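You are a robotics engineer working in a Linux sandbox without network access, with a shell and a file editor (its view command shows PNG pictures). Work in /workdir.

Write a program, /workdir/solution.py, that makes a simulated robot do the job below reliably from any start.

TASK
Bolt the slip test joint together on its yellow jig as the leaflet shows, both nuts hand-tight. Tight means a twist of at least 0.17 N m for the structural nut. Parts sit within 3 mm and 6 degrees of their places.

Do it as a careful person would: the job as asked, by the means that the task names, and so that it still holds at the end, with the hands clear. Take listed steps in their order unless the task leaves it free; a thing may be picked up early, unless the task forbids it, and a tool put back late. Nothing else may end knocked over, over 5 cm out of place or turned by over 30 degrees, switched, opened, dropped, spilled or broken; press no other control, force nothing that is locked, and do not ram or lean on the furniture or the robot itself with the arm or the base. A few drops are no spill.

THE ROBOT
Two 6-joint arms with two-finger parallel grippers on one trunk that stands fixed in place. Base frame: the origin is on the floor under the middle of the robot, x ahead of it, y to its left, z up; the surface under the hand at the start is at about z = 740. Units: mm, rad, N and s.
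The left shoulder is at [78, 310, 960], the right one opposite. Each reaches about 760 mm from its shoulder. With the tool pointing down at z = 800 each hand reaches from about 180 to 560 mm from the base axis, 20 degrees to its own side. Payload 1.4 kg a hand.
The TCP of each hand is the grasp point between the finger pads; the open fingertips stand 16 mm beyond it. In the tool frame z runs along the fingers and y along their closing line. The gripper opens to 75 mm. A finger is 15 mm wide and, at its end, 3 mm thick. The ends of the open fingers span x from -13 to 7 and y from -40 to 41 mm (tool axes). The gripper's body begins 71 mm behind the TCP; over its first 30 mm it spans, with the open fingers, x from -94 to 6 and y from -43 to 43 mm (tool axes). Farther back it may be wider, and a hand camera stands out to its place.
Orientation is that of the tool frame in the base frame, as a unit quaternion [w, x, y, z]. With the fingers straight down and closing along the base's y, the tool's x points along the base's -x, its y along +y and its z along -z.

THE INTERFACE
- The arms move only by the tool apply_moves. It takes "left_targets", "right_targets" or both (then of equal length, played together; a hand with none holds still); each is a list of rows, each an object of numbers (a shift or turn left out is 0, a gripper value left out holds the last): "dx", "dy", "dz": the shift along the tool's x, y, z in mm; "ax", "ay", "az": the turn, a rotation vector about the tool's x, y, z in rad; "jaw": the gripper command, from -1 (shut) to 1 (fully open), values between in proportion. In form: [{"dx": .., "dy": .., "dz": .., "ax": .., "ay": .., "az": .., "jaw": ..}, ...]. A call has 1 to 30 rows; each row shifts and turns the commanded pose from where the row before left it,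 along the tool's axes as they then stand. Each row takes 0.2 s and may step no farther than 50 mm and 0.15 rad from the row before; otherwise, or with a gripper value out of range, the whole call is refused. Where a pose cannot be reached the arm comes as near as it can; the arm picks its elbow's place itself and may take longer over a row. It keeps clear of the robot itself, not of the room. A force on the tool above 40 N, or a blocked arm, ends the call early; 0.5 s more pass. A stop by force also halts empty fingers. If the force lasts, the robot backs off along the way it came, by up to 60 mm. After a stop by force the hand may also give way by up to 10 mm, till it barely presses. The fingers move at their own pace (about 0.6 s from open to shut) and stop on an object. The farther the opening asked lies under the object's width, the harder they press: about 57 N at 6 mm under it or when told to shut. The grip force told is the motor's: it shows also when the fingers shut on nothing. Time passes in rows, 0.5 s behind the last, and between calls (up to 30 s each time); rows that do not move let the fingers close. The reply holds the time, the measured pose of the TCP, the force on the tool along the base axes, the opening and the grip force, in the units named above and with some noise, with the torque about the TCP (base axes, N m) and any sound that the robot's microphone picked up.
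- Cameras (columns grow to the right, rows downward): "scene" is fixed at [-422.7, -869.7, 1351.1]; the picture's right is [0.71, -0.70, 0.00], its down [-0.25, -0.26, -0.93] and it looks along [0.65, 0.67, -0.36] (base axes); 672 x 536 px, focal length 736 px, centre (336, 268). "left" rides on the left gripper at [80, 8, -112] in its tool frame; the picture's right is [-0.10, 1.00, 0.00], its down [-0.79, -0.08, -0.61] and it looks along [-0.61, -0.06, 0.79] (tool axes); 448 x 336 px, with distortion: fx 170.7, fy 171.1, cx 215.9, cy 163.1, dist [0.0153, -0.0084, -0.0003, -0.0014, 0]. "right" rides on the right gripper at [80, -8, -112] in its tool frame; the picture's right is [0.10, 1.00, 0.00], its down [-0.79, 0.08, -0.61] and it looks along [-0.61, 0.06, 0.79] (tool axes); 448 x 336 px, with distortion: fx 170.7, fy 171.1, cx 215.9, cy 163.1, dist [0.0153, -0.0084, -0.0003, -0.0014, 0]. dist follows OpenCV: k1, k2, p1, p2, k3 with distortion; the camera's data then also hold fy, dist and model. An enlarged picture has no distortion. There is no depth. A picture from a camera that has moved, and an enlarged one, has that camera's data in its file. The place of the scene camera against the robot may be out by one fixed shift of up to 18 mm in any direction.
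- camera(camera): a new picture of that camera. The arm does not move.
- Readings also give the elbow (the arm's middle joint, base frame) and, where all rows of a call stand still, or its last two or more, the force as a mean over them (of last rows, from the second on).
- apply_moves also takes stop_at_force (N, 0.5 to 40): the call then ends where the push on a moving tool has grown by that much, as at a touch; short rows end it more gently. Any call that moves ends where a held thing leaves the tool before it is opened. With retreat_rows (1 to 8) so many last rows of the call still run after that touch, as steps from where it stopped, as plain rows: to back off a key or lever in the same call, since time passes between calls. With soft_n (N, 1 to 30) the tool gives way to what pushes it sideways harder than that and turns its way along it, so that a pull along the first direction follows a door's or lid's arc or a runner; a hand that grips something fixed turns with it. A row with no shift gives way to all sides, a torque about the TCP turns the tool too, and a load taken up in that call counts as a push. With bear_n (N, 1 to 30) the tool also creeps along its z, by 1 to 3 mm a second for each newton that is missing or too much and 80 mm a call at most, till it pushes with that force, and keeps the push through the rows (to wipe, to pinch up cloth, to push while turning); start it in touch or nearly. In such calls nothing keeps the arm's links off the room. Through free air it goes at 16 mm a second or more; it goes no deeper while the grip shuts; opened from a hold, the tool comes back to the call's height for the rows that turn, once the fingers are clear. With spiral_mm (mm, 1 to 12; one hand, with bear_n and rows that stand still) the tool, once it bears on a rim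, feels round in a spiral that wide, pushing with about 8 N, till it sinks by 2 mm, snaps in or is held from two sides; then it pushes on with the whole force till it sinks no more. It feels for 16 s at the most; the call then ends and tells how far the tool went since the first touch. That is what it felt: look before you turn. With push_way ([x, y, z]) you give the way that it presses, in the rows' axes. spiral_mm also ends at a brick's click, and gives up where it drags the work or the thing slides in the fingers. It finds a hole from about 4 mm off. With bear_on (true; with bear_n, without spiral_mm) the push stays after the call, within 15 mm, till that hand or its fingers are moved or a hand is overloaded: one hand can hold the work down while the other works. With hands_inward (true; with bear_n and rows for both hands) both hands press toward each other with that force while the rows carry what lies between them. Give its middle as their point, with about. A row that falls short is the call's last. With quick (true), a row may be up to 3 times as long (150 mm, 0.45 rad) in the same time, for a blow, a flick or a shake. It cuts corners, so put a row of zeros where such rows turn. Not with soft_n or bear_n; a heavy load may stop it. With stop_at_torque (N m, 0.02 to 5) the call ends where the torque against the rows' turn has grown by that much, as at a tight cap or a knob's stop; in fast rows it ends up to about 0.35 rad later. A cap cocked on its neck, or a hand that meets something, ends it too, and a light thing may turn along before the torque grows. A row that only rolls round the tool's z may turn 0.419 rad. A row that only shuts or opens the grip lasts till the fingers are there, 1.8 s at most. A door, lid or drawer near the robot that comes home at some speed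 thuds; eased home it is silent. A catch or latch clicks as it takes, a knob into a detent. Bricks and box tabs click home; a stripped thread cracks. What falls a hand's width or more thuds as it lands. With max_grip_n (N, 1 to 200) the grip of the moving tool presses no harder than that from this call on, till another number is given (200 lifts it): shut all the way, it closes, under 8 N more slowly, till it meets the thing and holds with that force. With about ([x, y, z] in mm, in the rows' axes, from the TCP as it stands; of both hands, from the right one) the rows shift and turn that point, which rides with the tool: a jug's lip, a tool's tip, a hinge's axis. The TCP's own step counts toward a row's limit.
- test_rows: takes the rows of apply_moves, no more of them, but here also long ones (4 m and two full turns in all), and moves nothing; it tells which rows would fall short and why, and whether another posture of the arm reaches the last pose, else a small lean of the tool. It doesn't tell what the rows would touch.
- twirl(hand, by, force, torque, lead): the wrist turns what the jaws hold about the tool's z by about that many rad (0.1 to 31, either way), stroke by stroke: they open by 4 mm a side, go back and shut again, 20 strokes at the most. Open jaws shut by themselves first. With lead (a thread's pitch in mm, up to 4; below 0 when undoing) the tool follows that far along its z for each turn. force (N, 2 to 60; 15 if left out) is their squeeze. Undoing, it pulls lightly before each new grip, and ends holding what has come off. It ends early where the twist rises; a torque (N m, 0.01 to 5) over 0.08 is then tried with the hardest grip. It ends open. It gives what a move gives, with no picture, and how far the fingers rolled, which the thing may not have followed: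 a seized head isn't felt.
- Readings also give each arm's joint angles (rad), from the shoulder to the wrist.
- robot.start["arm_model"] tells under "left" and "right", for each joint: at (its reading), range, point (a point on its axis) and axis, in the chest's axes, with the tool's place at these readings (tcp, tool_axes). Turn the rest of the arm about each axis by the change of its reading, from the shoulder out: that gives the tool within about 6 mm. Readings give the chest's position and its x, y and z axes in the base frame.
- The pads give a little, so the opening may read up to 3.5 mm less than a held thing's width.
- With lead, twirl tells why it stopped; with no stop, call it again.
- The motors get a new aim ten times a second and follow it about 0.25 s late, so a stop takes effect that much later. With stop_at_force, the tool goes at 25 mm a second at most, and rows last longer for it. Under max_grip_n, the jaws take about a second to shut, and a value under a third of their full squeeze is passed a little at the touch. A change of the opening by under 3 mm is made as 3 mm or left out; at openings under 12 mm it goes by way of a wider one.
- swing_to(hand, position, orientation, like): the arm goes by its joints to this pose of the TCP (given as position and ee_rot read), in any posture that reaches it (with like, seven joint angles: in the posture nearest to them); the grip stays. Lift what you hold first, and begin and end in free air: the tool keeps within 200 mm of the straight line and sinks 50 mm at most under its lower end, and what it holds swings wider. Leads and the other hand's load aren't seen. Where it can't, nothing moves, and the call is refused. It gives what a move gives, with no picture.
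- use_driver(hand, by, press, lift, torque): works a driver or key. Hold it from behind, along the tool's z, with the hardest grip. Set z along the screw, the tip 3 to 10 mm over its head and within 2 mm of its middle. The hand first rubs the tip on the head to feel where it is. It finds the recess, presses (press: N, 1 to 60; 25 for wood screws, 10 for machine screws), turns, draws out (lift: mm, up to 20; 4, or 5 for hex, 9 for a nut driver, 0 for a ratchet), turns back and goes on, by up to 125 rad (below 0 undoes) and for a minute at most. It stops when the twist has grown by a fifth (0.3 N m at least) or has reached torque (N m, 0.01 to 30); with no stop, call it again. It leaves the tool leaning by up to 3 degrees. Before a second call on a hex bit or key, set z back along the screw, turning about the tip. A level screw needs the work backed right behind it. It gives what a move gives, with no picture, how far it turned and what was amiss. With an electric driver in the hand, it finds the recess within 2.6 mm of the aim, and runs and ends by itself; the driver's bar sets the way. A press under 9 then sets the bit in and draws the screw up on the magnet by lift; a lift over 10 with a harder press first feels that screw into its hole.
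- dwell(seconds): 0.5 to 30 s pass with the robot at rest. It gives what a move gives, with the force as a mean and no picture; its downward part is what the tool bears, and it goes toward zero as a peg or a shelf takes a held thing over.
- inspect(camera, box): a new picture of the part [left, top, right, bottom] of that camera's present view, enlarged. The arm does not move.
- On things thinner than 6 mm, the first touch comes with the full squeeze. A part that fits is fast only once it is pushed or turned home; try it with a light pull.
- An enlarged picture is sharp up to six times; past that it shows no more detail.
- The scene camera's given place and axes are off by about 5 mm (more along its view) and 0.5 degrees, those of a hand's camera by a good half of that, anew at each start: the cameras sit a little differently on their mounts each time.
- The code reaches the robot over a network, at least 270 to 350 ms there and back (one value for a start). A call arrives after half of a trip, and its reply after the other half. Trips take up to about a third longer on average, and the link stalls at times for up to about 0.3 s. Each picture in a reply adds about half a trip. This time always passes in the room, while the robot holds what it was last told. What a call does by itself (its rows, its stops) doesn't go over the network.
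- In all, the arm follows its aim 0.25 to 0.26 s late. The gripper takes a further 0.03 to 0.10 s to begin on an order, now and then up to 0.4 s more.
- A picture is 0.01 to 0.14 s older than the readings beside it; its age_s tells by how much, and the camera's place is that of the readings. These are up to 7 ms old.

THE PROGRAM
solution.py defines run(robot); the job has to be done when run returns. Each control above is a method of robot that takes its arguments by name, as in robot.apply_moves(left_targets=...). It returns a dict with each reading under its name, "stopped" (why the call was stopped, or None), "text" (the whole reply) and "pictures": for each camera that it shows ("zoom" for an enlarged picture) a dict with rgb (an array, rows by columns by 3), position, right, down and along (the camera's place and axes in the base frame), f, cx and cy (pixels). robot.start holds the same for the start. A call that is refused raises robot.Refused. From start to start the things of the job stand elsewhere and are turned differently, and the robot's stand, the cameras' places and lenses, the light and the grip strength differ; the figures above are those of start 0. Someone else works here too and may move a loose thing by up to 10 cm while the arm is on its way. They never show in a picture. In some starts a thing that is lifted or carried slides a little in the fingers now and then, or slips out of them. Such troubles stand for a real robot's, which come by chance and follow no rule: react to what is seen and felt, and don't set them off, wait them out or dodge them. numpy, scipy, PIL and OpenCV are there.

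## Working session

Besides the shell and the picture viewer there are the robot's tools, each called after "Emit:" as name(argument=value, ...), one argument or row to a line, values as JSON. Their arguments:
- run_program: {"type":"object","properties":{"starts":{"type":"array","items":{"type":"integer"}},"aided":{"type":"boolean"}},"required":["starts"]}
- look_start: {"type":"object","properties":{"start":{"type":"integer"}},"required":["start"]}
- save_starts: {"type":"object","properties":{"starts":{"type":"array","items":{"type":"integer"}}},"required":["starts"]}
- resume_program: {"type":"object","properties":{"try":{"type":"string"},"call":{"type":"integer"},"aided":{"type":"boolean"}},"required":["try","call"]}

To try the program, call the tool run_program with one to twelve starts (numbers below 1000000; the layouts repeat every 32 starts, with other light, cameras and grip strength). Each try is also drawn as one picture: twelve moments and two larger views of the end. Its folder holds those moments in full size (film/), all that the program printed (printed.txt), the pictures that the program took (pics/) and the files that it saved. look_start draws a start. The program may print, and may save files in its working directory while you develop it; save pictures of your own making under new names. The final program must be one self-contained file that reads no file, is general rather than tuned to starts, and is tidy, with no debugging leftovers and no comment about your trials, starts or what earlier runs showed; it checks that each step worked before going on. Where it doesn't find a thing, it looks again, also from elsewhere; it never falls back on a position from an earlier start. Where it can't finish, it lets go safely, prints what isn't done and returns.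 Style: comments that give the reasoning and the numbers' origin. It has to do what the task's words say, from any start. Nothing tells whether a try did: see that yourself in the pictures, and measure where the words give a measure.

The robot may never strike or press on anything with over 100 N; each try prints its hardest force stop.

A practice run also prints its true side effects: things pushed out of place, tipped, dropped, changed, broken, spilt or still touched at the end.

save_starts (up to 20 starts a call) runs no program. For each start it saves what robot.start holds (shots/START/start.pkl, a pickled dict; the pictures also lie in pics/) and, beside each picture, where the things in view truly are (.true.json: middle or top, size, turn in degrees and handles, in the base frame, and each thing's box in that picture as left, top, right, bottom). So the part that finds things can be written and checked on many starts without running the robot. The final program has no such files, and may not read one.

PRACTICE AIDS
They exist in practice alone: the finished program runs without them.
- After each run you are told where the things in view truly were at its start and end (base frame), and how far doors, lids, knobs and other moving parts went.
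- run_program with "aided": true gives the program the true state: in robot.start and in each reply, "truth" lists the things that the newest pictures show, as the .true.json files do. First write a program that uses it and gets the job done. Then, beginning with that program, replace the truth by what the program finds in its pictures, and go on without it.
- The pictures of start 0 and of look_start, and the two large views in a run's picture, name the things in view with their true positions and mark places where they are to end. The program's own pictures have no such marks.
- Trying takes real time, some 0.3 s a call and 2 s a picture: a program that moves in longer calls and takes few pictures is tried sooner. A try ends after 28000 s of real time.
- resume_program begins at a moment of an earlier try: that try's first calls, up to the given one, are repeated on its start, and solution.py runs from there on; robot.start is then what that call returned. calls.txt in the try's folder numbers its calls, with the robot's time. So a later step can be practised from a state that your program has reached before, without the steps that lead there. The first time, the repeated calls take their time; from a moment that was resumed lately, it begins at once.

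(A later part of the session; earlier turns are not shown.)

```bash
cd /workdir; cat src/g_scene.py; cat rec.py; cat ev.sh; cat m2.sh
```

```text
# ---------------------------------------------------------------------------
# What is on the table: finding it, and keeping track of it.
# ---------------------------------------------------------------------------

TABLE = 740.0
PICTURE_NOISE = spread(0.3, 0.3, 0.3, 0.15, 0.15, 0.15)
SQUARE = np.arange(-25, 26, 5) * DEG  # the fixtures stand roughly square to the table


def painted(rgb, paint):
    """Which pixels may show that paint. The bounds are wide, since light and glare vary."""
    red, green, blue = np.moveaxis(rgb.astype(np.float32), -1, 0)
    total, light = red + green + blue + 60, rgb.max(-1)
    warm, yellow = (red - green) / total, (green - blue) / total
    if paint == "brass":
        return (yellow > 0.07) & (warm > 0)
    if paint == "wood":
        return (warm + yellow > 0.04) | (light > 225)
    if paint == "red":
        return ((warm > 0.035) | (light > 225)) & (yellow < 0.055)
    grey = (np.abs(warm) < 0.06) & (np.abs(yellow) < 0.05)
    return grey & (light < 105 if paint == "black" else light > 70)


class Kind:
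    """What all things of one sort share. Only the parts to be fitted have a mass.

    Things look the same after a turn by 2 pi / alike. Each stance is a way in which they
    can rest, given as their pose over a point of the surface that bears them.
    """

    def __init__(self, name, shape, alike=1, paint=None, mass=0.0, stances=(np.eye(4),), spots=None):
        self.name, self.shape, self.alike = name, shape, alike
        self.paint, self.mass, self.stances = paint, mass, stances
        self.corners = np.vstack([corners for corners, _, _ in shape.solids])
        self.middle = (self.corners.min(0) + self.corners.max(0)) / 2
        self.radius = np.linalg.norm(self.corners - self.middle, axis=1).max()
        inside = np.random.default_rng(0).uniform(self.corners.min(0), self.corners.max(0), (600, 3))
        self.spots = inside[shape.contains(inside, 1.2)][:24] if spots is None else spots  # where its paint shows
        # A part that has fallen may lean on something, with one end up by a centimetre or two.
        self.tumble = spread(3, 3, 5, 330 / self.radius, 330 / self.radius, 4)

    def range_doubt(self, view, T):
        """Blur makes a thing look half a millimetre wider or narrower, and so nearer or farther."""
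        sight = apply(T, self.middle) - view.camera[:3, 3]
        error = np.r_[sight * 0.5 / np.ptp(self.corners[:, :2], axis=0).min(), 0, 0, 0]
        return np.outer(error, error) if self.mass else 0


# A lying bolt rests on its head and its tip, 12 and 8 mm from its axis and 43 mm apart.
LYING = pose((-23, 0, 12.9), about(1, np.pi / 2 + np.arctan(4 / 43)) @ about(2, np.pi / 2))
ON_EDGE = pose((-6.5, 0, 12), about(1, np.pi / 2) @ about(2, np.pi / 2))  # a nut on one of its flats

JIG = Kind("jig", jig_shape())
TRAY = Kind("tray", tray_shape())
RACK = Kind("rack", rack_shape(), paint="wood", spots=np.array([(x, y, 7) for x in (-135, 0, 135) for y in (75, -75)]))
TUB = Kind("tub", tub_shape())
LEAFLET = Kind("leaflet", leaflet_shape())
# The masses (kg) are those of steel.
BOLT = Kind("bolt", bolt_shape(), 6, "black", 0.11, (np.eye(4), LYING))
WASHER = Kind("washer", washer_shape(), 36, "steel", 0.015)
NUT = Kind("nut", nut_shape(), 6, "brass", 0.03, (np.eye(4), ON_EDGE))
COVER = Kind("cover plate", plate_shape(116, 6, (30, -30)), 2, "steel", 0.25)
PULL = Kind("pull plate", plate_shape(120, 10, (32,)), 1, "red", 0.45)


class Ground:
    """The height of whatever stands on the table, on a grid of 1 mm."""

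    CORNER, SIZE = np.array([0.0, -900.0]), np.array([1100, 1800])

    def __init__(self, things):
        heights = np.full(self.SIZE, TABLE, np.float32)
        solids = [apply(thing.pose, corners) for thing in things for corners, _, _ in thing.kind.shape.solids]
        for corners in sorted(solids, key=lambda corners: corners[:, 2].max()):
            hull = cv2.convexHull(np.int32(16 * (corners[:, :2] - self.CORNER)[:, ::-1]).copy())
            cv2.fillConvexPoly(heights, hull, float(corners[:, 2].max()), shift=4)
        self.swollen = {0: heights}

    def fence(self, outline, height):
        """Raises the ground within a convex outline."""
        raised = np.zeros(self.SIZE, np.float32)
        cv2.fillConvexPoly(raised, np.int32(outline[:, :2] - self.CORNER)[:, ::-1].copy(), float(height))
        self.swollen = {0: np.maximum(self.swollen[0], raised)}

    def under(self, points, reach=0):
        """The greatest height within reach (mm) of some points."""
        if reach not in self.swollen:
            disc = cv2.getStructuringElement(cv2.MORPH_ELLIPSE, (2 * reach + 1,) * 2)
            self.swollen[reach] = cv2.dilate(self.swollen[0], disc)
        row, column = (np.clip(points[..., k] - self.CORNER[k] + 0.5, 0, self.SIZE[k] - 1).astype(int) for k in (0, 1))
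        return self.swollen[reach][row, column]


def silhouette(view, bodies):
    mask = np.zeros(view.valid.shape, np.uint8)
    for shape, T in bodies:
        for corners, _, _ in shape.solids:
            pixels, depth = view.pixels(apply(T, corners))
            if depth.min() > 5:
                cv2.fillConvexPoly(mask, cv2.convexHull(np.int32(pixels)), 1)
    return mask > 0


def round_about(place, reach):
    return place[0] - reach, place[0] + reach, place[1] - reach, place[1] + reach


def sweep(view, allowed, ground, kind, stance, yaws, area):
    """The likeliest poses of a thing in an area (x from, x to, y from, y to), on allowed pixels."""
    stride = float(np.clip(kind.radius / 14, 2.5, 7))
    if yaws is None:
        period = 2 * np.pi / (kind.alike if stance[2, 2] > 0.5 else 1)
        yaws = np.arange(0, period - 0.01, 2.2 * stride / kind.radius)
    # A plate bridges what is under it, a small part rests on what is under its middle.
    feet = np.c_[np.zeros(15), np.linspace(-55, 55, 15), np.zeros(15)] if kind.radius > 40 else np.zeros((1, 3))
    ticks = np.arange(-45, 45, stride) + stride / 2
    patch = np.array([(x, y, TABLE + 8) for x in ticks for y in ticks])
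    found = []
    for corner in np.mgrid[area[0]:area[1]:90, area[2]:area[3]:90, :1].reshape(3, -1).T:
        points = corner + patch + [45, 45, 0]
        pixels, depth = view.pixels(points)
        in_sight = points[view.cells(pixels)[2] & (depth > 50) & (points[:, 0] < area[1]) & (points[:, 1] < area[3])]
        for yaw in yaws if len(in_sight) else ():
            T = pose(turn=yaw) @ stance
            places = np.c_[in_sight[:, :2], ground.under(in_sight[:, None] + feet @ about(2, yaw).T).max(1)]
            if kind.paint:
                shown = view.share(allowed, places[:, None] + apply(T, kind.spots[:6]))
                places = places[(shown > (0.3 if kind.mass else 0.7)) & (places[:, 2] < TABLE + 75)]
            if not len(places):
                continue
            # The edges that face the camera hardly change within one patch, so they are worked out once.
            anchor = places[len(places) // 2]
            contour = Contour(view, [(kind.shape, shifted(T, anchor))], limit=70 + kind.radius)
            if len(contour) < 15:
                continue
            blur = max(1.4, 0.55 * stride * view.focal[0] / np.linalg.norm(anchor - view.camera[:3, 3]))
            scores = contour.shift_scores(places - anchor, blur)
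            for _ in range(3):
                best = scores.argmax()
                found.append((scores[best], shifted(T, places[best])))
                scores[np.linalg.norm(places - places[best], axis=1) < 15] = 0
    kept = []
    for score, T in sorted(found, key=lambda item: -item[0]):
        # The same place is tried again only at another height, or with the thing turned end for end.
        rivals = [other for other in kept if np.linalg.norm(apply(T - other, kind.middle) * [1, 1, 4]) < 15]
        if score > 0.16 and len(kept) < 7 and all(np.trace(T[:3, :3] @ other[:3, :3].T) < 0 for other in rivals):
            kept.append(T)
    return kept, spread(2 * stride, 2 * stride, 0.7, 0.2, 0.2, 2 * stride / kind.radius / DEG)


def rested(view, ground, kind, T):
    """Moves a fallen part along the line of sight, which a picture tells least, till it rests on something."""
    steps = np.arange(-15, 16)
    shifts = np.outer(steps, unit(apply(T, kind.middle) - view.camera[:3, 3]))
    points = apply(T, kind.shape.edges[:, :3]) + shifts[:, None]
    gaps = np.abs((points[..., 2] - ground.under(points)).min(1))
    return shifted(T, shifts[(np.minimum(gaps, 6) + 0.2 * np.abs(steps)).argmin()])


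class Scene:
    def __init__(self, belief):
        self.belief = belief
        self.things, self.spares = [], []
        self.doubted = []  # kinds and places of parts that weren't borne out

    def add(self, kind, T, doubt, base=None):
        thing = self.spares.pop() if self.spares else Thing(self.belief)
        thing.kind, thing.failed = kind, []
        thing.put(T, doubt, base)
        self.things.append(thing)
        return thing

    def remove(self, thing):
        self.things.remove(thing)
        self.spares.append(thing)

    def forget(self, part):
        """Drops a part that a closer look or a grasp didn't bear out."""
        self.doubted.append((part.kind, part.middle))
        self.remove(part)

    def mistrust(self, kind, T):
        """What it takes from a find's merit that the like was wrongly seen there before."""
        return 0.04 * sum(other is kind and np.linalg.norm(place - apply(T, kind.middle)) < 15
                          for other, place in self.doubted)

    def loose(self, kind):
        return [thing for thing in self.things if thing.kind is kind and not thing.base]

    def count(self, kind):
        return sum(thing.kind is kind for thing in self.things)

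    def fixtures(self):
        return [thing for thing in self.things if not thing.kind.mass]

    def cover(self, arm, view, but=None):
        """All that might hide something in a view."""
        return [thing.body for thing in self.things if thing is not but] + arm.bodies(view.tool)

    def compare(self, arm, view, thing, noise=0):
        """Fits a thing near where it is believed to be."""
        pivot = thing.pose[:3, 3]
        H = thing.sensitivity() - lever(pivot - arm.place(view).tool[:3, 3]) @ arm.sensitivity(view.read)
        prior = H @ self.belief.covariance @ H.T + PICTURE_NOISE + noise
        result = fit([view], [thing.body], self.cover(arm, view, thing), pivot, prior)
        result.lesson = (H, prior, untwist(result.motion, pivot), result.covariance)
        return result

    def identify(self, arm, view, plate):
        """Plates look alike in glare or with an end hidden, so a loose one is tried as either kind and either way round."""
        def trial(kind, origin, bonus=0.0):
            plate.kind, plate.origin = kind, origin
            paint = view.share(painted(view.rgb, kind.paint), apply(plate.pose, kind.spots))
            noise = kind.range_doubt(view, plate.pose) + (0 if kind is known else spread(3, 3, 3, 0, 0, 0))
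            result = self.compare(arm, view, plate, noise)
            return result.quality + 0.15 * paint + bonus, kind, origin, result

        known, origin = plate.kind, plate.origin
        trials = [trial(known, origin, 0.03), trial(PULL, origin @ pose(turn=np.pi))]
        trials.append(trial(COVER if known is PULL else PULL, origin))
        dbg("   identify", known.name, [round(float(t[0]), 2) for t in trials])  #dbg
        rivals = [item for item in trials[1:] if item[3].quality > SURE_FIT and item[3].count > 100]
        _, plate.kind, plate.origin, result = max(trials[:1] + rivals, key=lambda item: item[0])
        return result

    def measure(self, arm, view, thing, least=25):
        """Learns from a view where a thing is. Tells whether it is there, or None if too little of it shows."""
        loose, noise = thing.kind.mass and not thing.base, thing.kind.range_doubt(view, thing.pose)
        result = self.identify(arm, view, thing) if loose and thing.kind in (COVER, PULL) else self.compare(arm, view, thing, noise)
        if loose and result.quality < 0.7 and result.count > 100:
            if self.compare(arm, view, thing, noise + thing.kind.tumble).merit > max(result.quality + 0.1, SURE_FIT):
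                thing.loosen(thing.kind.tumble)
                result = self.compare(arm, view, thing, noise)
                dbg("   tumbled")  #dbg
        dbg("   measure", thing.kind.name, "q", result.quality, "n", result.count, deg6(result.lesson[2]), "chi", chi(result))  #dbg
        if result.count < least:
            return None
        if result.quality > GOOD_FIT:
            self.belief.learn(*result.lesson)
            arm.place(view)
        return bool(result.quality > GOOD_FIT)

    def find_again(self, arm, view, fixture):
        """Looks round a fixture's place in case it has been moved, by 10 cm at the most."""
        free = ~silhouette(view, arm.bodies(arm.place(view).tool))
        old, needed = fixture.pose, SURE_FIT
        places, doubt = sweep(view, painted(view.rgb, fixture.kind.paint) | ~free, Ground([]), fixture.kind, np.eye(4),
                              yaw_of(old) + SQUARE, round_about(old[:2, 3], 135))
        others = [thing for thing in self.things if thing is not fixture and thing.base is not fixture]
        for T in places:
            cover = [thing.body for thing in others if not thing.kind.mass] + arm.bodies(view.tool)
            result = fit([view], [(fixture.kind.shape, T)], cover, T[:3, 3], doubt + spread(2, 2, 3, 1, 1, 1))
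            dbg("  again?", fixture.kind.name, result.quality, result.count, (result.motion @ T - old)[:3, 3])  #dbg
            if result.count > 120 and result.merit > needed:
                needed, T = result.merit, result.motion @ T
                fixture.put(pose([*T[:2, 3], old[2, 3]], yaw_of(T)), spread(5, 5, 0.7, 0.2, 0.2, 2))
        if needed > SURE_FIT:
            self.measure(arm, view, fixture)

    def bed(self, things):
        """What a part may lie on. The leaflet is barred, since it shows pictures of the parts."""
        ground = Ground(things)
        for leaflet in self.loose(LEAFLET):
            ground.fence(apply(leaflet.pose, upright(rectangle(300, 416, 138), 0, 0)[:4]), TABLE + 300)
        return ground

    def plausible(self, arm, view, paint, kind, T, bare):
        """Whether a part at this pose would show its paint, with a share of it clear of known parts, and be in nothing."""
        spots = apply(T, kind.spots)
        taken = silhouette(view, [thing.body for thing in self.things if thing.kind.mass] + arm.bodies(view.tool))
        inside = max(thing.kind.shape.contains(apply(inverse(thing.pose), spots), 1.5).mean() for thing in self.things)
        sunk = (spots[:, 2] < self.bed(self.fixtures()).under(spots) - 5).mean()
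        return view.share(~taken, spots) > bare and view.share(paint, spots) > 0.4 and inside < 0.15 and sunk < 0.3

    def shows_bores(self, arm, view, kind, T, merit):
        """Rails and rims can pass for a part's outline, but not for its holes. A clear fit may do without them."""
        if kind.shape.bores is None or merit > 0.8:
            return True
        cover = self.cover(arm, view) + [(kind.shape, T)]
        return settle([view], [(kind.shape.bores, T)], cover, T[:3, 3], PICTURE_NOISE, np.eye(4), [(1.0,)]).quality > 0.4

    def discover(self, arm, view, kinds, area, yaws=None, fallen=False, needed=SURE_FIT):
        """Adds the things of some kinds that show in a view and are not yet known. A fallen part may lie on others."""
        free = ~silhouette(view, arm.bodies(arm.place(view).tool))
        found, bare = [], 0.3 if fallen else 0.7
        for kind in kinds:
            if kind.mass:
                paint = painted(view.rgb, kind.paint) & free
                ground = self.bed([thing for thing in self.things if fallen or thing.base or not thing.kind.mass])
            else:
                paint, ground = painted(view.rgb, kind.paint) | ~free, Ground([])
            for stance in kind.stances:
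                places, doubt = sweep(view, paint, ground, kind, stance, yaws, area)
                doubt = doubt + fallen * kind.tumble
                for T in places:
                    if not kind.mass or self.plausible(arm, view, paint, kind, T, bare):
                        trial = self.add(kind, T, doubt)
                        result = self.compare(arm, view, trial)
                        self.remove(trial)
                        fitted = result.motion @ T
                        dbg("   cand", kind.name, result.merit, result.count, apply(fitted, kind.middle), lean_of(fitted) / DEG, "fallen" * fallen)  #dbg
                        if result.count > 40 and self.shows_bores(arm, view, kind, fitted, result.merit):
                            guess = (rested(view, ground, kind, fitted), spread(3, 3, 1, 3, 3, 4)) if fallen else (T, doubt)
                            found.append((result.merit - self.mistrust(kind, fitted), kind, paint, fitted, guess))
        for merit, kind, paint, fitted, guess in sorted(found, key=lambda item: -item[0]):
            if (merit > needed + 0.05 * fallen and self.plausible(arm, view, paint, kind, fitted, bare) if kind.mass
                    else merit > GOOD_FIT and not self.loose(kind)):
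                self.measure(arm, view, self.add(kind, *guess))
                needed = SURE_FIT  # one doubtful find is enough for a view
                dbg("  new", self.things[-1].kind.name, "q", merit, self.things[-1].middle, yaw_of(guess[0]) / DEG, lean_of(self.things[-1].pose) / DEG, "fallen" * fallen)  #dbg
# ---- recording wrapper (development only)
import pickle as _pk, time as _tm, traceback as _tb, os as _os
_RESUME=None
class _Rec:
    def __init__(s,robot):
        s._r=robot;s.start=robot.start;s.Refused=robot.Refused;s.t=0.;s.truth=[];s.n0=0
        if _RESUME:
            s.ck=_pk.load(open(_RESUME,'rb'));s.start=s.ck['start'];s.n0=s.ck['call']
            for p in s.start['pictures'].values(): p['rgb']=np.full((336,448,3),99,np.uint8)
        s.log=[('start',{},s._slim(s.start))]
    def _slim(s,r):
        r=dict(r)
        if 'pictures' in r: r['pictures']={k:{a:b for a,b in p.items() if a!='rgb'} for k,p in r['pictures'].items()}
        return r
    def __getattr__(s,name):
        f=getattr(s._r,name)
        def call(**kw):
            r=f(**kw);s.log.append((name,kw,s._slim(r)));s.t=r.get('time_s',s.t)
            if r.get('pictures'): s.truth=r.get('truth',[])
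            return r
        return call
_LOGF=None;_R=None
def dbg(*a):
    _LOGF.write('%3d %6.1f '%(_R.n0+len(_R.log)-1,_R.t)+' '.join(str(np.round(x,2).tolist()) if isinstance(x,(np.ndarray,float)) else str(x) for x in a)+'\n');_LOGF.flush()
def deg6(v): return np.round(np.asarray(v)/[1,1,1,DEG,DEG,DEG],1)
def chi(r): H,P,s,C=r.lesson;return float(np.sqrt(s@np.linalg.solve(P,s)))
def tru(kind,arm):
    c=[t for t in _R.truth if kind.name in t['name'] and 'board' not in t['name'] and 'centre' in t]
    if not c: return ''
    t=min(c,key=lambda t:np.linalg.norm(t['centre']-arm.pose[:3,3]));return 'TRUE %s y%s t%s'%([int(v) for v in t['centre']],int(t['yaw']),t.get('tilt'))
_run=run
def run(robot):
    global _LOGF,_R
    _LOGF=open('dbg.txt','w');_R=_Rec(robot);t=_tm.time();c=_tm.process_time()
    try: _run(_R)
    finally:
        dbg('end; real %.0f s, cpu %.0f s'%(_tm.time()-t,_tm.process_time()-c));_pk.dump(_R.log,open('rec.pkl','wb'))
def ht(T): return '%d/%d'%(np.degrees(np.arctan2(-T[0,1],T[1,1])),-np.degrees(np.arcsin(T[2,0])))
_KINDS={k.name:k for k in (JIG,TRAY,RACK,TUB,LEAFLET,BOLT,WASHER,NUT,COVER,PULL)}
def checkpoint(job):
    S=job.scene;al=S.things+S.spares;ix=lambda t:None if t is None else al.index(t);n=_R.n0+len(_R.log)-1
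    d=dict(mean=S.belief.mean,cov=np.float64(S.belief.covariance),n=len(S.things),things=[(t.kind.name,t.block,t.origin,ix(t.base)) for t in al],call=n,
           fitted={SEATS.index(s):ix(t) for s,t in job.fitted.items()},out=job.out and job.out.side,jig=ix(job.jig),
           arms=[{k:v for k,v in a.__dict__.items() if k not in('robot','belief','chain','wide','held')} for a in job.arms],start=_R.log[0][2])
    dbg('CHECKPOINT',len(job.fitted))
    if len(job.fitted) in (0,5,10): _pk.dump(d,open('ck%d.pkl'%len(job.fitted),'wb'))
def restore(job):
    if not _RESUME: return
    d=_R.ck;S=job.scene;al=[Thing(S.belief) for _ in d['things']];S.belief.mean,S.belief.covariance=d['mean'],d['cov']
    for t,(k,b,o,base) in zip(al,d['things']): t.kind,t.block,t.origin,t.base=_KINDS[k],b,o,None if base is None else al[base]
    S.things,S.spares=al[:d['n']],al[d['n']:];job.fitted={SEATS[k]:al[v] for k,v in d['fitted'].items()};job.jig=al[d['jig']]
    for a,v in zip(job.arms,d['arms']): a.__dict__.update(v)
    job.out=next((a for a in job.arms if a.side==d['out']),None);job.checked=list(job.arms);job.survey=lambda:None
# ev.sh RUN_START [from] [to]: the main events of a try
grep "SETBACK\|DROPPED\| new \|CHECKPOINT\|put aside\|slide \[\|stop$\|NOT SEEN\|tumbled\|again?" runs/$1/dbg.txt | grep -v "SETBACK dropped" | awk -v a=${2:-26} -v b=${3:-9999} '$1>=a && $1<=b {$2="";print}' | sed 's/\.[0-9]*,/,/g; s/\.[0-9]*\]/]/; s/CHECKPOINT/CK/; s/SETBACK/!/' | cut -c1-90 | uniq -f1 | tr '\n' ';'; echo
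for s in "$@"; do V=1 python mock.py $s 2>&1 | grep "SETBACK\|UNREACH\|Error\|File\|done\|gave up\|only\|stop$\|slide\|put aside" | cut -c1-150 | uniq | head -12; done
```

```bash
cd /workdir; ls runs/ | tail -30; grep -n "" runs/018_start281/dbg.txt | sed -n '/regrip/,$p' | cut -c1-220 | head -70
```

```text
013_start3
014_start101
014_start102
014_start113
014_start120
015_start193
015_start194
015_start195
015_start207
015_start208
015_start219
015_start221
015_start223
016_start224
016_start225
016_start226
016_start229
016_start240
016_start246
016_start248
016_start251
017_start251
018_start260
018_start264
018_start265
018_start266
018_start268
018_start276
018_start281
018_start286
745:351  728.5  regrip right 55/45 cost 6.85 75.0
746:353  732.7    measure cover plate q 0.87 n 444 [2.2, -0.6, -0.1, 0.1, 0.2, 0.3] chi 2.23
747:353  732.7    measure bolt q 0.77 n 20 [1.1, 2.1, -1.1, -0.0, -0.0, 0.0] chi 0.84
748:353  732.7    measure nut q 0.86 n 148 [0.1, 0.7, -0.4, -0.2, 0.3, 1.9] chi 0.8
749:353  732.7   nut True [-0.09, 0.05, 11.56] lean 0.34 yaw -2.63 TRUE [550, 30, 814] y-93 t0 TRUE [550, 0, 762] y-90 t0
750:353  732.7   back, miss [1.5, -0.4, 0.8, -0.2, -0.2, 1.8]
751:354  735.6   shut 23.0 [1.3, -0.3, 1.5, -0.2, -0.2, 1.8] F [0.6, 0.2, 0.0] M [0.02, 0.03, -0.03]
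752:355  741.0   stroke 75.0 miss [0.3, 0.8, -0.1, -0.3, -0.2, -0.6] F [-5.4, -7.4, 0.7] M [0.07, -0.11, 0.05]
753:356  742.7   turned -74.5 False
754:356  742.7  regrip right 42/45 cost 8.28 60.0
755:358  746.1    measure cover plate q 0.77 n 462 [0.3, -0.0, 0.2, -0.1, 0.2, 0.0] chi 1.06
756:358  746.1    measure bolt q 0.71 n 21 [1.2, 1.0, -0.8, 0.0, 0.0, -0.0] chi 0.67
757:358  746.1    measure nut q 0.85 n 172 [0.5, 0.4, -0.2, 1.0, 0.5, -0.6] chi 1.08
758:358  746.1   nut True [0.02, -0.01, 11.11] lean 1.02 yaw -77.75 TRUE [550, 30, 814] y-169 t0 TRUE [550, 0, 762] y-90 t0
759:358  746.1   back, miss [0.1, 0.7, -1.6, -0.4, 0.1, -0.7]
760:359  749.6   shut 23.0 [0.3, 0.7, -1.1, -0.4, 0.0, -0.7] F [4.2, 2.3, 2.5] M [-0.17, 0.21, -0.04]
761:360  754.2   stroke 60.0 miss [-1.2, -0.1, -1.3, 0.1, 0.2, -0.6] F [-1.0, -1.0, 3.7] M [0.04, 0.0, 0.07]
762:361  755.8   turned -59.52 False
763:361  755.8  regrip right 42/45 cost 8.28 60.0
764:363  759.8    measure cover plate q 0.76 n 459 [0.2, -0.1, -0.1, -0.1, 0.1, -0.0] chi 0.83
765:363  759.8    measure bolt q 0.71 n 20 [1.0, 0.7, -0.6, 0.0, 0.0, -0.0] chi 0.69
766:363  759.8    measure nut q 0.84 n 156 [0.6, 0.5, -0.3, 1.1, 0.4, 1.4] chi 1.21
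767:363  759.8   nut True [0.04, -0.02, 10.71] lean 1.09 yaw -135.86 TRUE [550, 30, 813] y133 t0 TRUE [550, 0, 762] y-90 t0
768:363  759.8   back, miss [-0.9, -0.9, -1.8, -0.1, 0.1, 1.4]
769:364  763.3   shut 23.0 [-0.8, -0.8, -1.5, -0.2, 0.1, 1.4] F [2.6, 1.2, 2.6] M [-0.14, 0.12, -0.02]
770:365  766.6   stroke 60.0 miss [0.1, -0.6, 0.2, -0.3, 0.0, -0.9] F [-2.0, -3.3, 0.4] M [0.06, 0.0, 0.09]
771:366  768.1   turned -59.08 False
772:366  768.1  regrip right 45/39 cost 8.21 60.0
773:368  771.8    measure cover plate q 0.86 n 307 [-0.1, -0.3, -0.5, -0.0, 0.1, 0.1] chi 1.15
774:368  771.8    measure bolt q 0.82 n 16 [0.2, -0.0, -0.1, 0.0, 0.0, -0.0] chi 0.4
775:368  771.8    measure nut q 0.84 n 168 [0.9, 1.0, -0.6, 1.0, 0.1, -0.9] chi 1.14
776:368  771.8   nut True [0.02, 0.01, 10.33] lean 0.99 yaw 164.19 TRUE [550, 30, 813] y74 t0 TRUE [550, 0, 762] y-90 t0
777:368  771.8   back, miss [-0.9, 0.4, -1.8, -0.2, 0.1, -0.7]
778:369  774.8   shut 23.0 [-1.2, 0.1, -1.5, -0.1, -0.0, -0.9] F [-6.2, -3.9, 0.7] M [0.05, -0.09, -0.01]
779:370  778.2   stroke 60.0 miss [-0.5, -0.6, 0.6, -0.1, 0.1, -0.8] F [-9.0, -8.9, -0.9] M [0.02, -0.1, 0.08]
780:371  779.7   turned -59.31 False
781:371  779.7  regrip right 44/40 cost 8.22 60.0
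782:373  783.2    measure cover plate q 0.8 n 460 [0.1, 0.1, -0.0, 0.0, 0.0, 0.1] chi 0.45
783:373  783.2    measure bolt q 0.81 n 16 [0.4, 0.3, -0.3, 0.0, 0.0, -0.0] chi 0.25
784:373  783.2    measure nut q 0.85 n 152 [0.7, 0.8, -0.3, 1.0, -0.1, 0.4] chi 1.04
785:373  783.2   nut True [0.01, 0.03, 10.07] lean 0.95 yaw 105.27 TRUE [550, 30, 813] y16 t0 TRUE [550, 0, 762] y-90 t0
786:373  783.2   back, miss [0.7, -0.2, 0.1, 0.2, 0.2, 0.4]
787:374  785.9   shut 23.0 [1.4, 0.1, 1.9, 0.2, 0.0, 0.2] F [-2.4, -1.9, 1.5] M [-0.01, 0.1, 0.0]
788:375  789.6   stroke 60.0 miss [1.1, -0.4, 2.4, -0.1, -0.7, -0.8] F [-10.4, -11.2, 0.8] M [0.2, -0.03, 0.12]
789:376  791.1   turned -59.36 False
790:376  791.1  regrip right 45/40 cost 8.15 60.0
791:378  794.6    measure cover plate q 0.8 n 453 [0.1, -0.0, -0.3, -0.1, 0.1, -0.0] chi 0.66
792:378  794.6    measure bolt q 0.73 n 16 [0.2, 0.2, -0.2, -0.0, -0.0, -0.0] chi 0.14
793:378  794.6    measure nut q 0.85 n 154 [0.8, 1.2, -0.7, 0.8, -0.1, 0.9] chi 0.98
794:378  794.6   nut True [-0.03, 0.04, 9.63] lean 0.75 yaw 46.81 TRUE [550, 30, 812] y-44 t0 TRUE [550, 0, 762] y-90 t0
795:378  794.6   back, miss [-1.2, 0.3, -1.9, -0.1, 0.0, 0.8]
796:379  797.5   shut 23.0 [-0.9, 0.3, -1.1, -0.2, 0.1, 0.8] F [-6.7, -2.3, 2.4] M [-0.1, -0.06, -0.05]
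797:380  800.9   stroke 60.0 miss [-0.7, -0.1, -0.0, -0.2, 0.1, -0.8] F [7.8, 8.7, 2.7] M [-0.15, 0.19, 0.06]
798:381  802.4   turned -59.27 False
799:381  802.4  regrip right 47/56 cost 7.7 75.0
800:383  805.8    measure cover plate q 0.78 n 424 [2.0, 0.3, 0.4, 0.0, -0.0, 0.0] chi 1.47
801:383  805.8    measure bolt q 0.56 n 19 [3.5, 4.2, -1.3, -0.0, 0.0, -0.0] chi 1.75
802:383  805.8    measure nut q 0.77 n 137 [1.5, 2.3, -0.3, 0.6, 0.8, -0.7] chi 1.36
803:383  805.8   nut True [-0.05, 0.09, 9.23] lean 0.94 yaw -13.16 TRUE [550, 30, 812] y-103 t0 TRUE [550, 0, 762] y-90 t0
804:383  805.8   back, miss [2.5, 2.0, 1.1, 0.4, -0.4, -0.7]
805:385  810.5   shut 23.0 [0.3, 1.0, 0.6, 0.2, -0.1, -0.4] F [-4.5, -2.7, 1.5] M [0.07, -0.17, 0.01]
806:386  814.2   stroke 75.0 miss [1.1, 1.0, 0.7, 0.5, -0.5, -0.8] F [-7.5, -11.2, 1.2] M [0.07, -0.03, 0.09]
807:387  815.8   turned -74.58 False
808:387  815.8  regrip right 92/48 cost 5.25 105.0
809:389  820.9    measure cover plate q 0.94 n 320 [0.4, -0.1, 0.1, 0.2, -0.2, -0.1] chi 1.21
810:389  820.9    measure bolt q 0.65 n 16 [-0.1, 1.4, -0.6, -0.0, 0.0, -0.0] chi 0.49
811:389  820.9    measure nut q 0.88 n 149 [-0.2, 0.4, 0.0, -1.5, -0.1, 0.3] chi 1.5
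812:389  820.9   nut True [-0.05, 0.01, 8.89] lean 1.45 yaw -87.47 TRUE [550, 30, 812] y-177 t0 TRUE [550, 0, 762] y-90 t0
813:389  820.9   back, miss [0.3, 0.1, -1.3, 0.1, 0.3, 0.4]
814:390  823.8   shut 23.0 [-0.1, -1.1, -1.5, -0.2, 0.2, 0.0] F [-8.4, -3.3, 0.1] M [0.13, -0.11, 0.02]
```

```bash
cd /workdir; grep -v "measure" runs/018_start281/dbg.txt | awk '$1>=387' | cut -c1-200 | head -90; for s in 264 265 268 276 286; do echo $s; grep "regrip" runs/018_start$s/dbg.txt | awk '{printf "%s:%s:%s:%s ", substr($4,1,1),$5,$7,$8}'; echo; done
```

```text
387  815.8   turned -74.58 False
387  815.8  regrip right 92/48 cost 5.25 105.0
389  820.9   nut True [-0.05, 0.01, 8.89] lean 1.45 yaw -87.47 TRUE [550, 30, 812] y-177 t0 TRUE [550, 0, 762] y-90 t0
389  820.9   back, miss [0.3, 0.1, -1.3, 0.1, 0.3, 0.4]
390  823.8   shut 23.0 [-0.1, -1.1, -1.5, -0.2, 0.2, 0.0] F [-8.4, -3.3, 0.1] M [0.13, -0.11, 0.02]
391  828.5   stroke 105.0 miss [-0.1, -0.1, 0.4, 0.1, -0.3, -1.0] F [-5.8, -7.5, 0.5] M [0.0, -0.08, 0.01]
392  830.5   turned -104.19 False
392  830.5  regrip right 48/56 cost 7.52 75.0
394  834.2   nut True [0.06, -0.01, 8.26] lean 0.37 yaw 166.24 TRUE [550, 30, 811] y78 t0 TRUE [550, 0, 762] y-90 t0
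394  834.2   back, miss [0.9, 0.5, -1.2, -0.1, -0.2, -2.0]
395  837.2   shut 23.0 [0.9, 0.4, -0.6, -0.3, -0.3, -2.2] F [-0.3, -0.1, 1.5] M [-0.01, 0.14, 0.0]
396  841.0   stroke 75.0 miss [-0.9, 1.1, 1.0, 0.0, -0.6, -0.7] F [-8.0, -10.4, 2.4] M [0.16, -0.08, 0.07]
397  842.6   turned -74.46 False
397  842.6  regrip right 91/48 cost 5.21 105.0
399  847.5   nut True [-0.1, -0.01, 7.82] lean 1.05 yaw 93.8 TRUE [550, 30, 811] y4 t0 TRUE [550, 0, 762] y-90 t0
399  847.5   back, miss [-1.7, 1.9, -1.8, -0.2, 0.4, 2.1]
401  851.8   shut 23.0 [-0.9, 0.4, 0.7, -0.0, -0.1, -0.2] F [8.1, 1.5, 2.6] M [-0.15, 0.02, 0.0]
402  856.5   stroke 105.0 miss [0.4, -0.2, 1.9, 0.1, -0.5, -1.0] F [-7.6, -7.8, 0.8] M [0.06, -0.07, 0.1]
403  858.0   turned -104.14 False
403  858.0  regrip right 49/53 cost 7.31 75.0
405  861.5   nut True [-0.06, 0.06, 7.17] lean 0.69 yaw -8.78 TRUE [550, 30, 810] y-100 t0 TRUE [550, 0, 762] y-90 t0
405  861.5   back, miss [-0.2, -0.6, -1.6, -0.1, -0.1, 1.6]
406  864.6   shut 23.0 [0.0, -0.8, -1.1, -0.2, -0.2, 1.4] F [-4.1, -1.8, 0.4] M [0.05, -0.08, -0.03]
407  868.4   stroke 75.0 miss [0.4, -0.4, 1.0, 0.1, -0.4, -0.5] F [-8.2, -10.7, 0.7] M [0.05, -0.1, 0.07]
408  870.0   turned -74.72 False
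408  870.0  regrip right 96/53 cost 5.18 120.0
410  874.9   nut True [-0.03, -0.0, 6.93] lean 0.73 yaw -84.71 TRUE [550, 30, 810] y-175 t0 TRUE [550, 0, 762] y-90 t0
410  874.9   back, miss [0.3, 1.0, -0.3, 0.2, 0.3, -1.4]
411  878.5   shut 23.0 [0.0, 0.4, -0.1, -0.2, -0.0, -1.5] F [-8.8, -2.5, 0.5] M [0.08, -0.03, 0.02]
412  883.7   stroke 120.0 miss [-0.4, 0.6, 0.9, -0.1, -0.5, -0.5] F [-6.5, -9.4, -0.3] M [0.09, -0.09, 0.03]
413  885.2   turned -119.75 False
413  885.2  regrip right 95/53 cost 5.01 120.0
415  890.0   nut True [-0.01, 0.01, 6.27] lean 0.63 yaw 156.35 TRUE [550, 30, 809] y66 t0 TRUE [550, 0, 762] y-90 t0
415  890.0   back, miss [-0.3, 0.0, -0.4, 0.1, -0.1, 1.0]
416  892.9   shut 23.0 [-1.0, 0.1, -0.5, -0.0, 0.0, 0.6] F [-10.1, -2.5, 0.7] M [-0.07, -0.11, -0.08]
417  898.1   stroke 120.0 miss [-1.2, 1.1, 0.7, 0.0, -0.7, -0.9] F [-5.7, -9.0, 0.4] M [0.04, -0.09, 0.05]
418  899.6   turned -119.41 False
418  899.6  regrip right 96/57 cost 5.22 120.0
420  904.6   nut True [0.1, 0.03, 5.8] lean 0.54 yaw 37.12 TRUE [550, 30, 808] y-53 t0 TRUE [550, 0, 762] y-90 t0
420  904.6   back, miss [-1.4, 2.1, 0.4, 0.2, -0.1, 0.4]
422  909.6   shut 23.0 [-0.9, 0.6, 0.7, 0.0, -0.3, -0.5] F [7.5, 1.9, 1.0] M [-0.11, -0.03, -0.08]
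423  914.8   stroke 120.0 miss [1.1, -0.5, 1.5, -0.4, -0.5, -1.0] F [-5.7, -6.6, 0.1] M [0.11, -0.08, 0.14]
424  916.3   turned -119.35 False
424  916.3  regrip right 97/57 cost 5.38 120.0
426  921.4   nut True [-0.13, -0.02, 5.14] lean 0.71 yaw -76.27 TRUE [550, 30, 808] y-172 t0 TRUE [550, 0, 762] y-90 t0
426  921.4   back, miss [-0.0, 1.3, -1.2, -0.0, -0.1, 6.1]
439  952.5   HALTED right hand out of reach, approached as far as the arm can [-9.6, 3.0, 0.4] [0.41, -1.07, 0.0]
439  952.5  regrip right 43/40 cost 8.26 60.0
444  967.3 STOPPED Traceback (most recent call last):
  File "solution.py", line 2296, in run
    job.work()
    ~~~~~~~~^^
  File "solution.py", line 2275, in work
    raise trouble
  File "solution.py", line 2268, in work
    self.recover(seat)
    ~~~~~~~~~~~~^^^^^^
  File "solution.py", line 2255, in recover
    self.rise(arm)
    ~~~~~~~~~^^^^^
  File "solution.py", line 1699, in rise
    arm.glide(shifted(start, height * UP), shifted(hover(start), max(height - 50, 0) * UP), pace=0.45)
    ~~~~~~~~~^^^^^^^^^^^^^^^^^^^^^^^^^^^^^^^^^^^^^^^^^^^^^^^^^^^^^^^^^^^^^^^^^^^^^^^^^^^^^^^^^^^^^^^^^
  File "solution.py", line 970, in glide
    self.follow(np.concatenate([ends[:1]] + [straight(a, b)[1:] for a, b in zip(ends, goals)]), pace, **options)
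    ~~~~~~~~~~~^^^^^^^^^^^^^^^^^^^^^^^^^^^^^^^^^^^^^^^^^^^^^^^^^^^^^^^^^^^^^^^^^^^^^^^^^^^^^^^^^^^^^^^^^^^^^^^^^
  File "solution.py", line 965, in follow
    self.send(poses(places, Slerp(effort, turns)(marks).as_matrix()), opening, **options)
    ~~~~~~~~~^^^^^^^^^^^^^^^^^^^^^^^^^^^^^^^^^^^^^^^^^^^^^^^^^^^^^^^^^^^^^^^^^^^^^^^^^^^^
  File "solution.py", line 2380, in _send2
    if k is None: return _send(arm,aims,opening,**o)
                         ~~~~~^^^^^^^^^^^^^^^^^^^^^^
  File "solution.py", line 948, in send
    raise Halted(reason) if reply["stopped"] else OutOfReach(reason)
450  978.7 end; real 2133 s, cpu 244 s
264
l:-4/34:6.6:75.0 l:43/53:4.9:135.0 l:28/34:4.8:105.0 l:43/53:4.9:135.0 l:29/35:4.82:105.0 l:44/59:5.4:135.0 l:30/35:4.82:105.0 l:45/59:5.86:135.0 l:31/45:4.72:120.0 l:31/45:4.72:120.0 l:32/45:4.68:120.0 l:32/39:4.63:120.0 l:32/40:4.63:120.0 l:32/40:4.55:120.0 l:32/39:4.55:120.0 l:33/40:4.52:120.0 l:33/40:4.52:120.0 l:33/40:4.5:120.0 l:44/53:4.85:135.0 r:60/45:6.74:75.0 r:45/59:8.14:75.0 r:91/59:5.55:120.0 r:89/50:5.4:105.0 r:45/45:8.27:60.0 r:47/59:7.71:75.0 r:91/59:5.47:120.0 r:90/50:5.44:105.0 r:46/59:7.89:75.0 r:91/60:5.45:120.0 r:90/50:5.44:105.0 r:46/59:7.84:75.0 r:92/56:5.27:120.0 r:90/51:5.49:105.0 r:47/57:7.61:75.0 r:92/57:5.25:120.0 r:91/51:5.49:105.0 r:47/56:7.5:75.0 r:93/56:5.22:120.0 r:91/57:5.41:120.0 r:93/53:5.2:120.0 r:91/59:5.45:120.0 r:91/57:5.38:120.0 
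265
l:0/48:6.1:90.0 l:30/48:4.77:120.0 l:32/51:4.85:120.0 l:33/51:4.89:120.0 l:31/48:4.72:120.0 l:33/51:4.85:120.0 l:30/51:4.84:120.0 l:30/48:4.71:120.0 l:31/48:4.7:120.0 l:32/47:4.76:120.0 l:30/47:4.75:120.0 l:32/48:4.7:120.0 l:30/47:4.7:120.0 l:30/47:4.73:120.0 l:31/48:4.69:120.0 l:30/47:4.69:120.0 l:30/48:4.76:120.0 l:30/48:4.7:120.0 l:35/53:5.13:120.0 r:45/48:6.97:75.0 r:92/53:5.21:120.0 r:90/50:4.9:120.0 r:92/53:5.14:120.0 r:91/51:4.99:120.0 r:91/53:5.07:120.0 r:91/53:5.0:120.0 r:90/50:4.92:120.0 r:90/50:4.93:120.0 r:90/51:4.86:120.0 r:90/51:4.84:120.0 r:90/50:4.83:120.0 r:89/48:4.77:120.0 r:90/51:4.83:120.0 r:89/48:4.72:120.0 r:90/51:4.85:120.0 r:89/48:4.71:120.0 r:90/50:4.87:120.0 r:92/53:5.18:120.0 
268
l:-3/35:6.56:75.0 l:44/53:4.89:135.0 l:29/34:4.8:105.0 l:45/54:5.0:135.0 l:29/35:4.79:105.0 l:45/56:5.29:135.0 l:29/35:4.78:105.0 l:46/59:5.84:135.0 l:28/34:4.77:105.0 l:44/51:4.68:135.0 l:28/29:4.77:105.0 l:45/53:4.96:135.0 l:29/29:4.77:105.0 l:46/57:5.45:135.0 l:28/29:4.76:105.0 l:-12/40:6.82:75.0 l:31/40:4.58:120.0 l:32/39:4.51:120.0 l:32/40:4.51:120.0 l:-5/35:6.55:75.0 l:1/48:6.05:90.0 l:33/56:5.36:120.0 l:33/56:5.21:120.0 l:33/57:5.3:120.0 l:33/57:5.24:120.0 l:34/56:5.37:120.0 l:33/57:5.3:120.0 l:34/57:5.37:120.0 l:35/59:5.59:120.0 l:35/59:5.58:120.0 l:35/59:5.71:120.0 l:35/59:5.86:120.0 l:35/59:5.95:120.0 l:36/59:6.82:105.0 l:-8/40:6.77:75.0 l:-20/39:8.15:60.0 l:-20/40:8.16:60.0 l:-20/39:8.15:60.0 l:-19/40:8.14:60.0 l:-19/39:8.14:60.0 l:-19/40:8.14:60.0 l:-19/39:8.14:60.0 l:-17/57:7.53:75.0 l:-18/57:7.73:75.0 
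276
l:-3/40:6.6:75.0 l:-18/57:7.59:75.0 l:27/45:5.08:105.0 l:-18/56:7.71:75.0 l:26/45:5.06:105.0 l:-18/57:7.62:75.0 l:27/45:5.07:105.0 l:-17/53:7.37:75.0 l:26/45:5.07:105.0 l:-17/53:7.29:75.0 l:28/53:4.99:120.0 l:29/48:4.77:120.0 l:28/51:4.88:120.0 l:29/47:4.77:120.0 l:28/50:4.87:120.0 l:28/51:4.87:120.0 l:29/50:4.82:120.0 l:27/51:4.96:120.0 l:29/48:4.8:120.0 l:28/51:4.89:120.0 l:28/51:4.87:120.0 l:-6/40:6.61:75.0 r:61/54:6.3:90.0 r:31/53:8.84:60.0 r:32/50:8.68:60.0 r:34/50:8.61:60.0 r:34/48:8.61:60.0 r:36/47:8.47:60.0 r:37/45:8.46:60.0 r:37/45:8.42:60.0 r:37/45:8.37:60.0 r:39/45:8.35:60.0 r:40/45:8.33:60.0 r:40/45:8.32:60.0 r:41/59:7.98:75.0 r:87/59:5.65:120.0 r:85/53:5.61:105.0 r:40/45:8.32:60.0 r:41/59:8.03:75.0 r:87/59:5.5:120.0 r:85/53:5.57:105.0 r:38/45:8.34:60.0 r:40/45:8.32:60.0 r:41/59:8.21:75.0 r:87/59:5.61:120.0 r:84/53:5.51:105.0 r:38/45:8.34:60.0 r:40/45:8.31:60.0 r:41/59:8.23:75.0 r:86/59:5.58:120.0 r:35/48:8.48:60.0 
286
l:1/47:5.97:90.0 l:32/47:4.7:120.0 l:33/48:4.79:120.0 l:33/48:4.77:120.0 l:33/47:4.8:120.0 l:34/51:4.86:120.0 l:34/51:4.9:120.0 l:34/51:4.87:120.0 l:34/51:4.89:120.0 l:34/51:4.88:120.0 l:34/51:4.9:120.0 l:35/53:5.04:120.0 l:34/50:4.91:120.0 l:35/51:4.99:120.0 l:35/54:5.02:120.0 l:35/51:4.9:120.0 l:35/50:4.89:120.0 l:35/51:4.95:120.0 l:38/59:5.63:120.0 r:45/45:6.85:75.0 r:92/51:4.91:120.0 r:91/47:4.78:120.0 r:91/48:4.82:120.0 r:90/45:4.68:120.0 r:92/51:4.84:120.0 r:89/45:4.63:120.0 r:90/48:4.69:120.0 r:89/45:4.59:120.0 r:90/45:4.63:120.0 r:89/45:4.59:120.0 r:90/45:4.61:120.0 r:89/45:4.59:120.0 r:89/45:4.57:120.0 r:89/45:4.6:120.0 r:89/45:4.56:120.0 r:89/45:4.57:120.0 r:89/45:4.58:120.0 r:96/59:5.82:120.0 r:94/53:5.05:120.0 r:89/45:4.55:120.0 
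```

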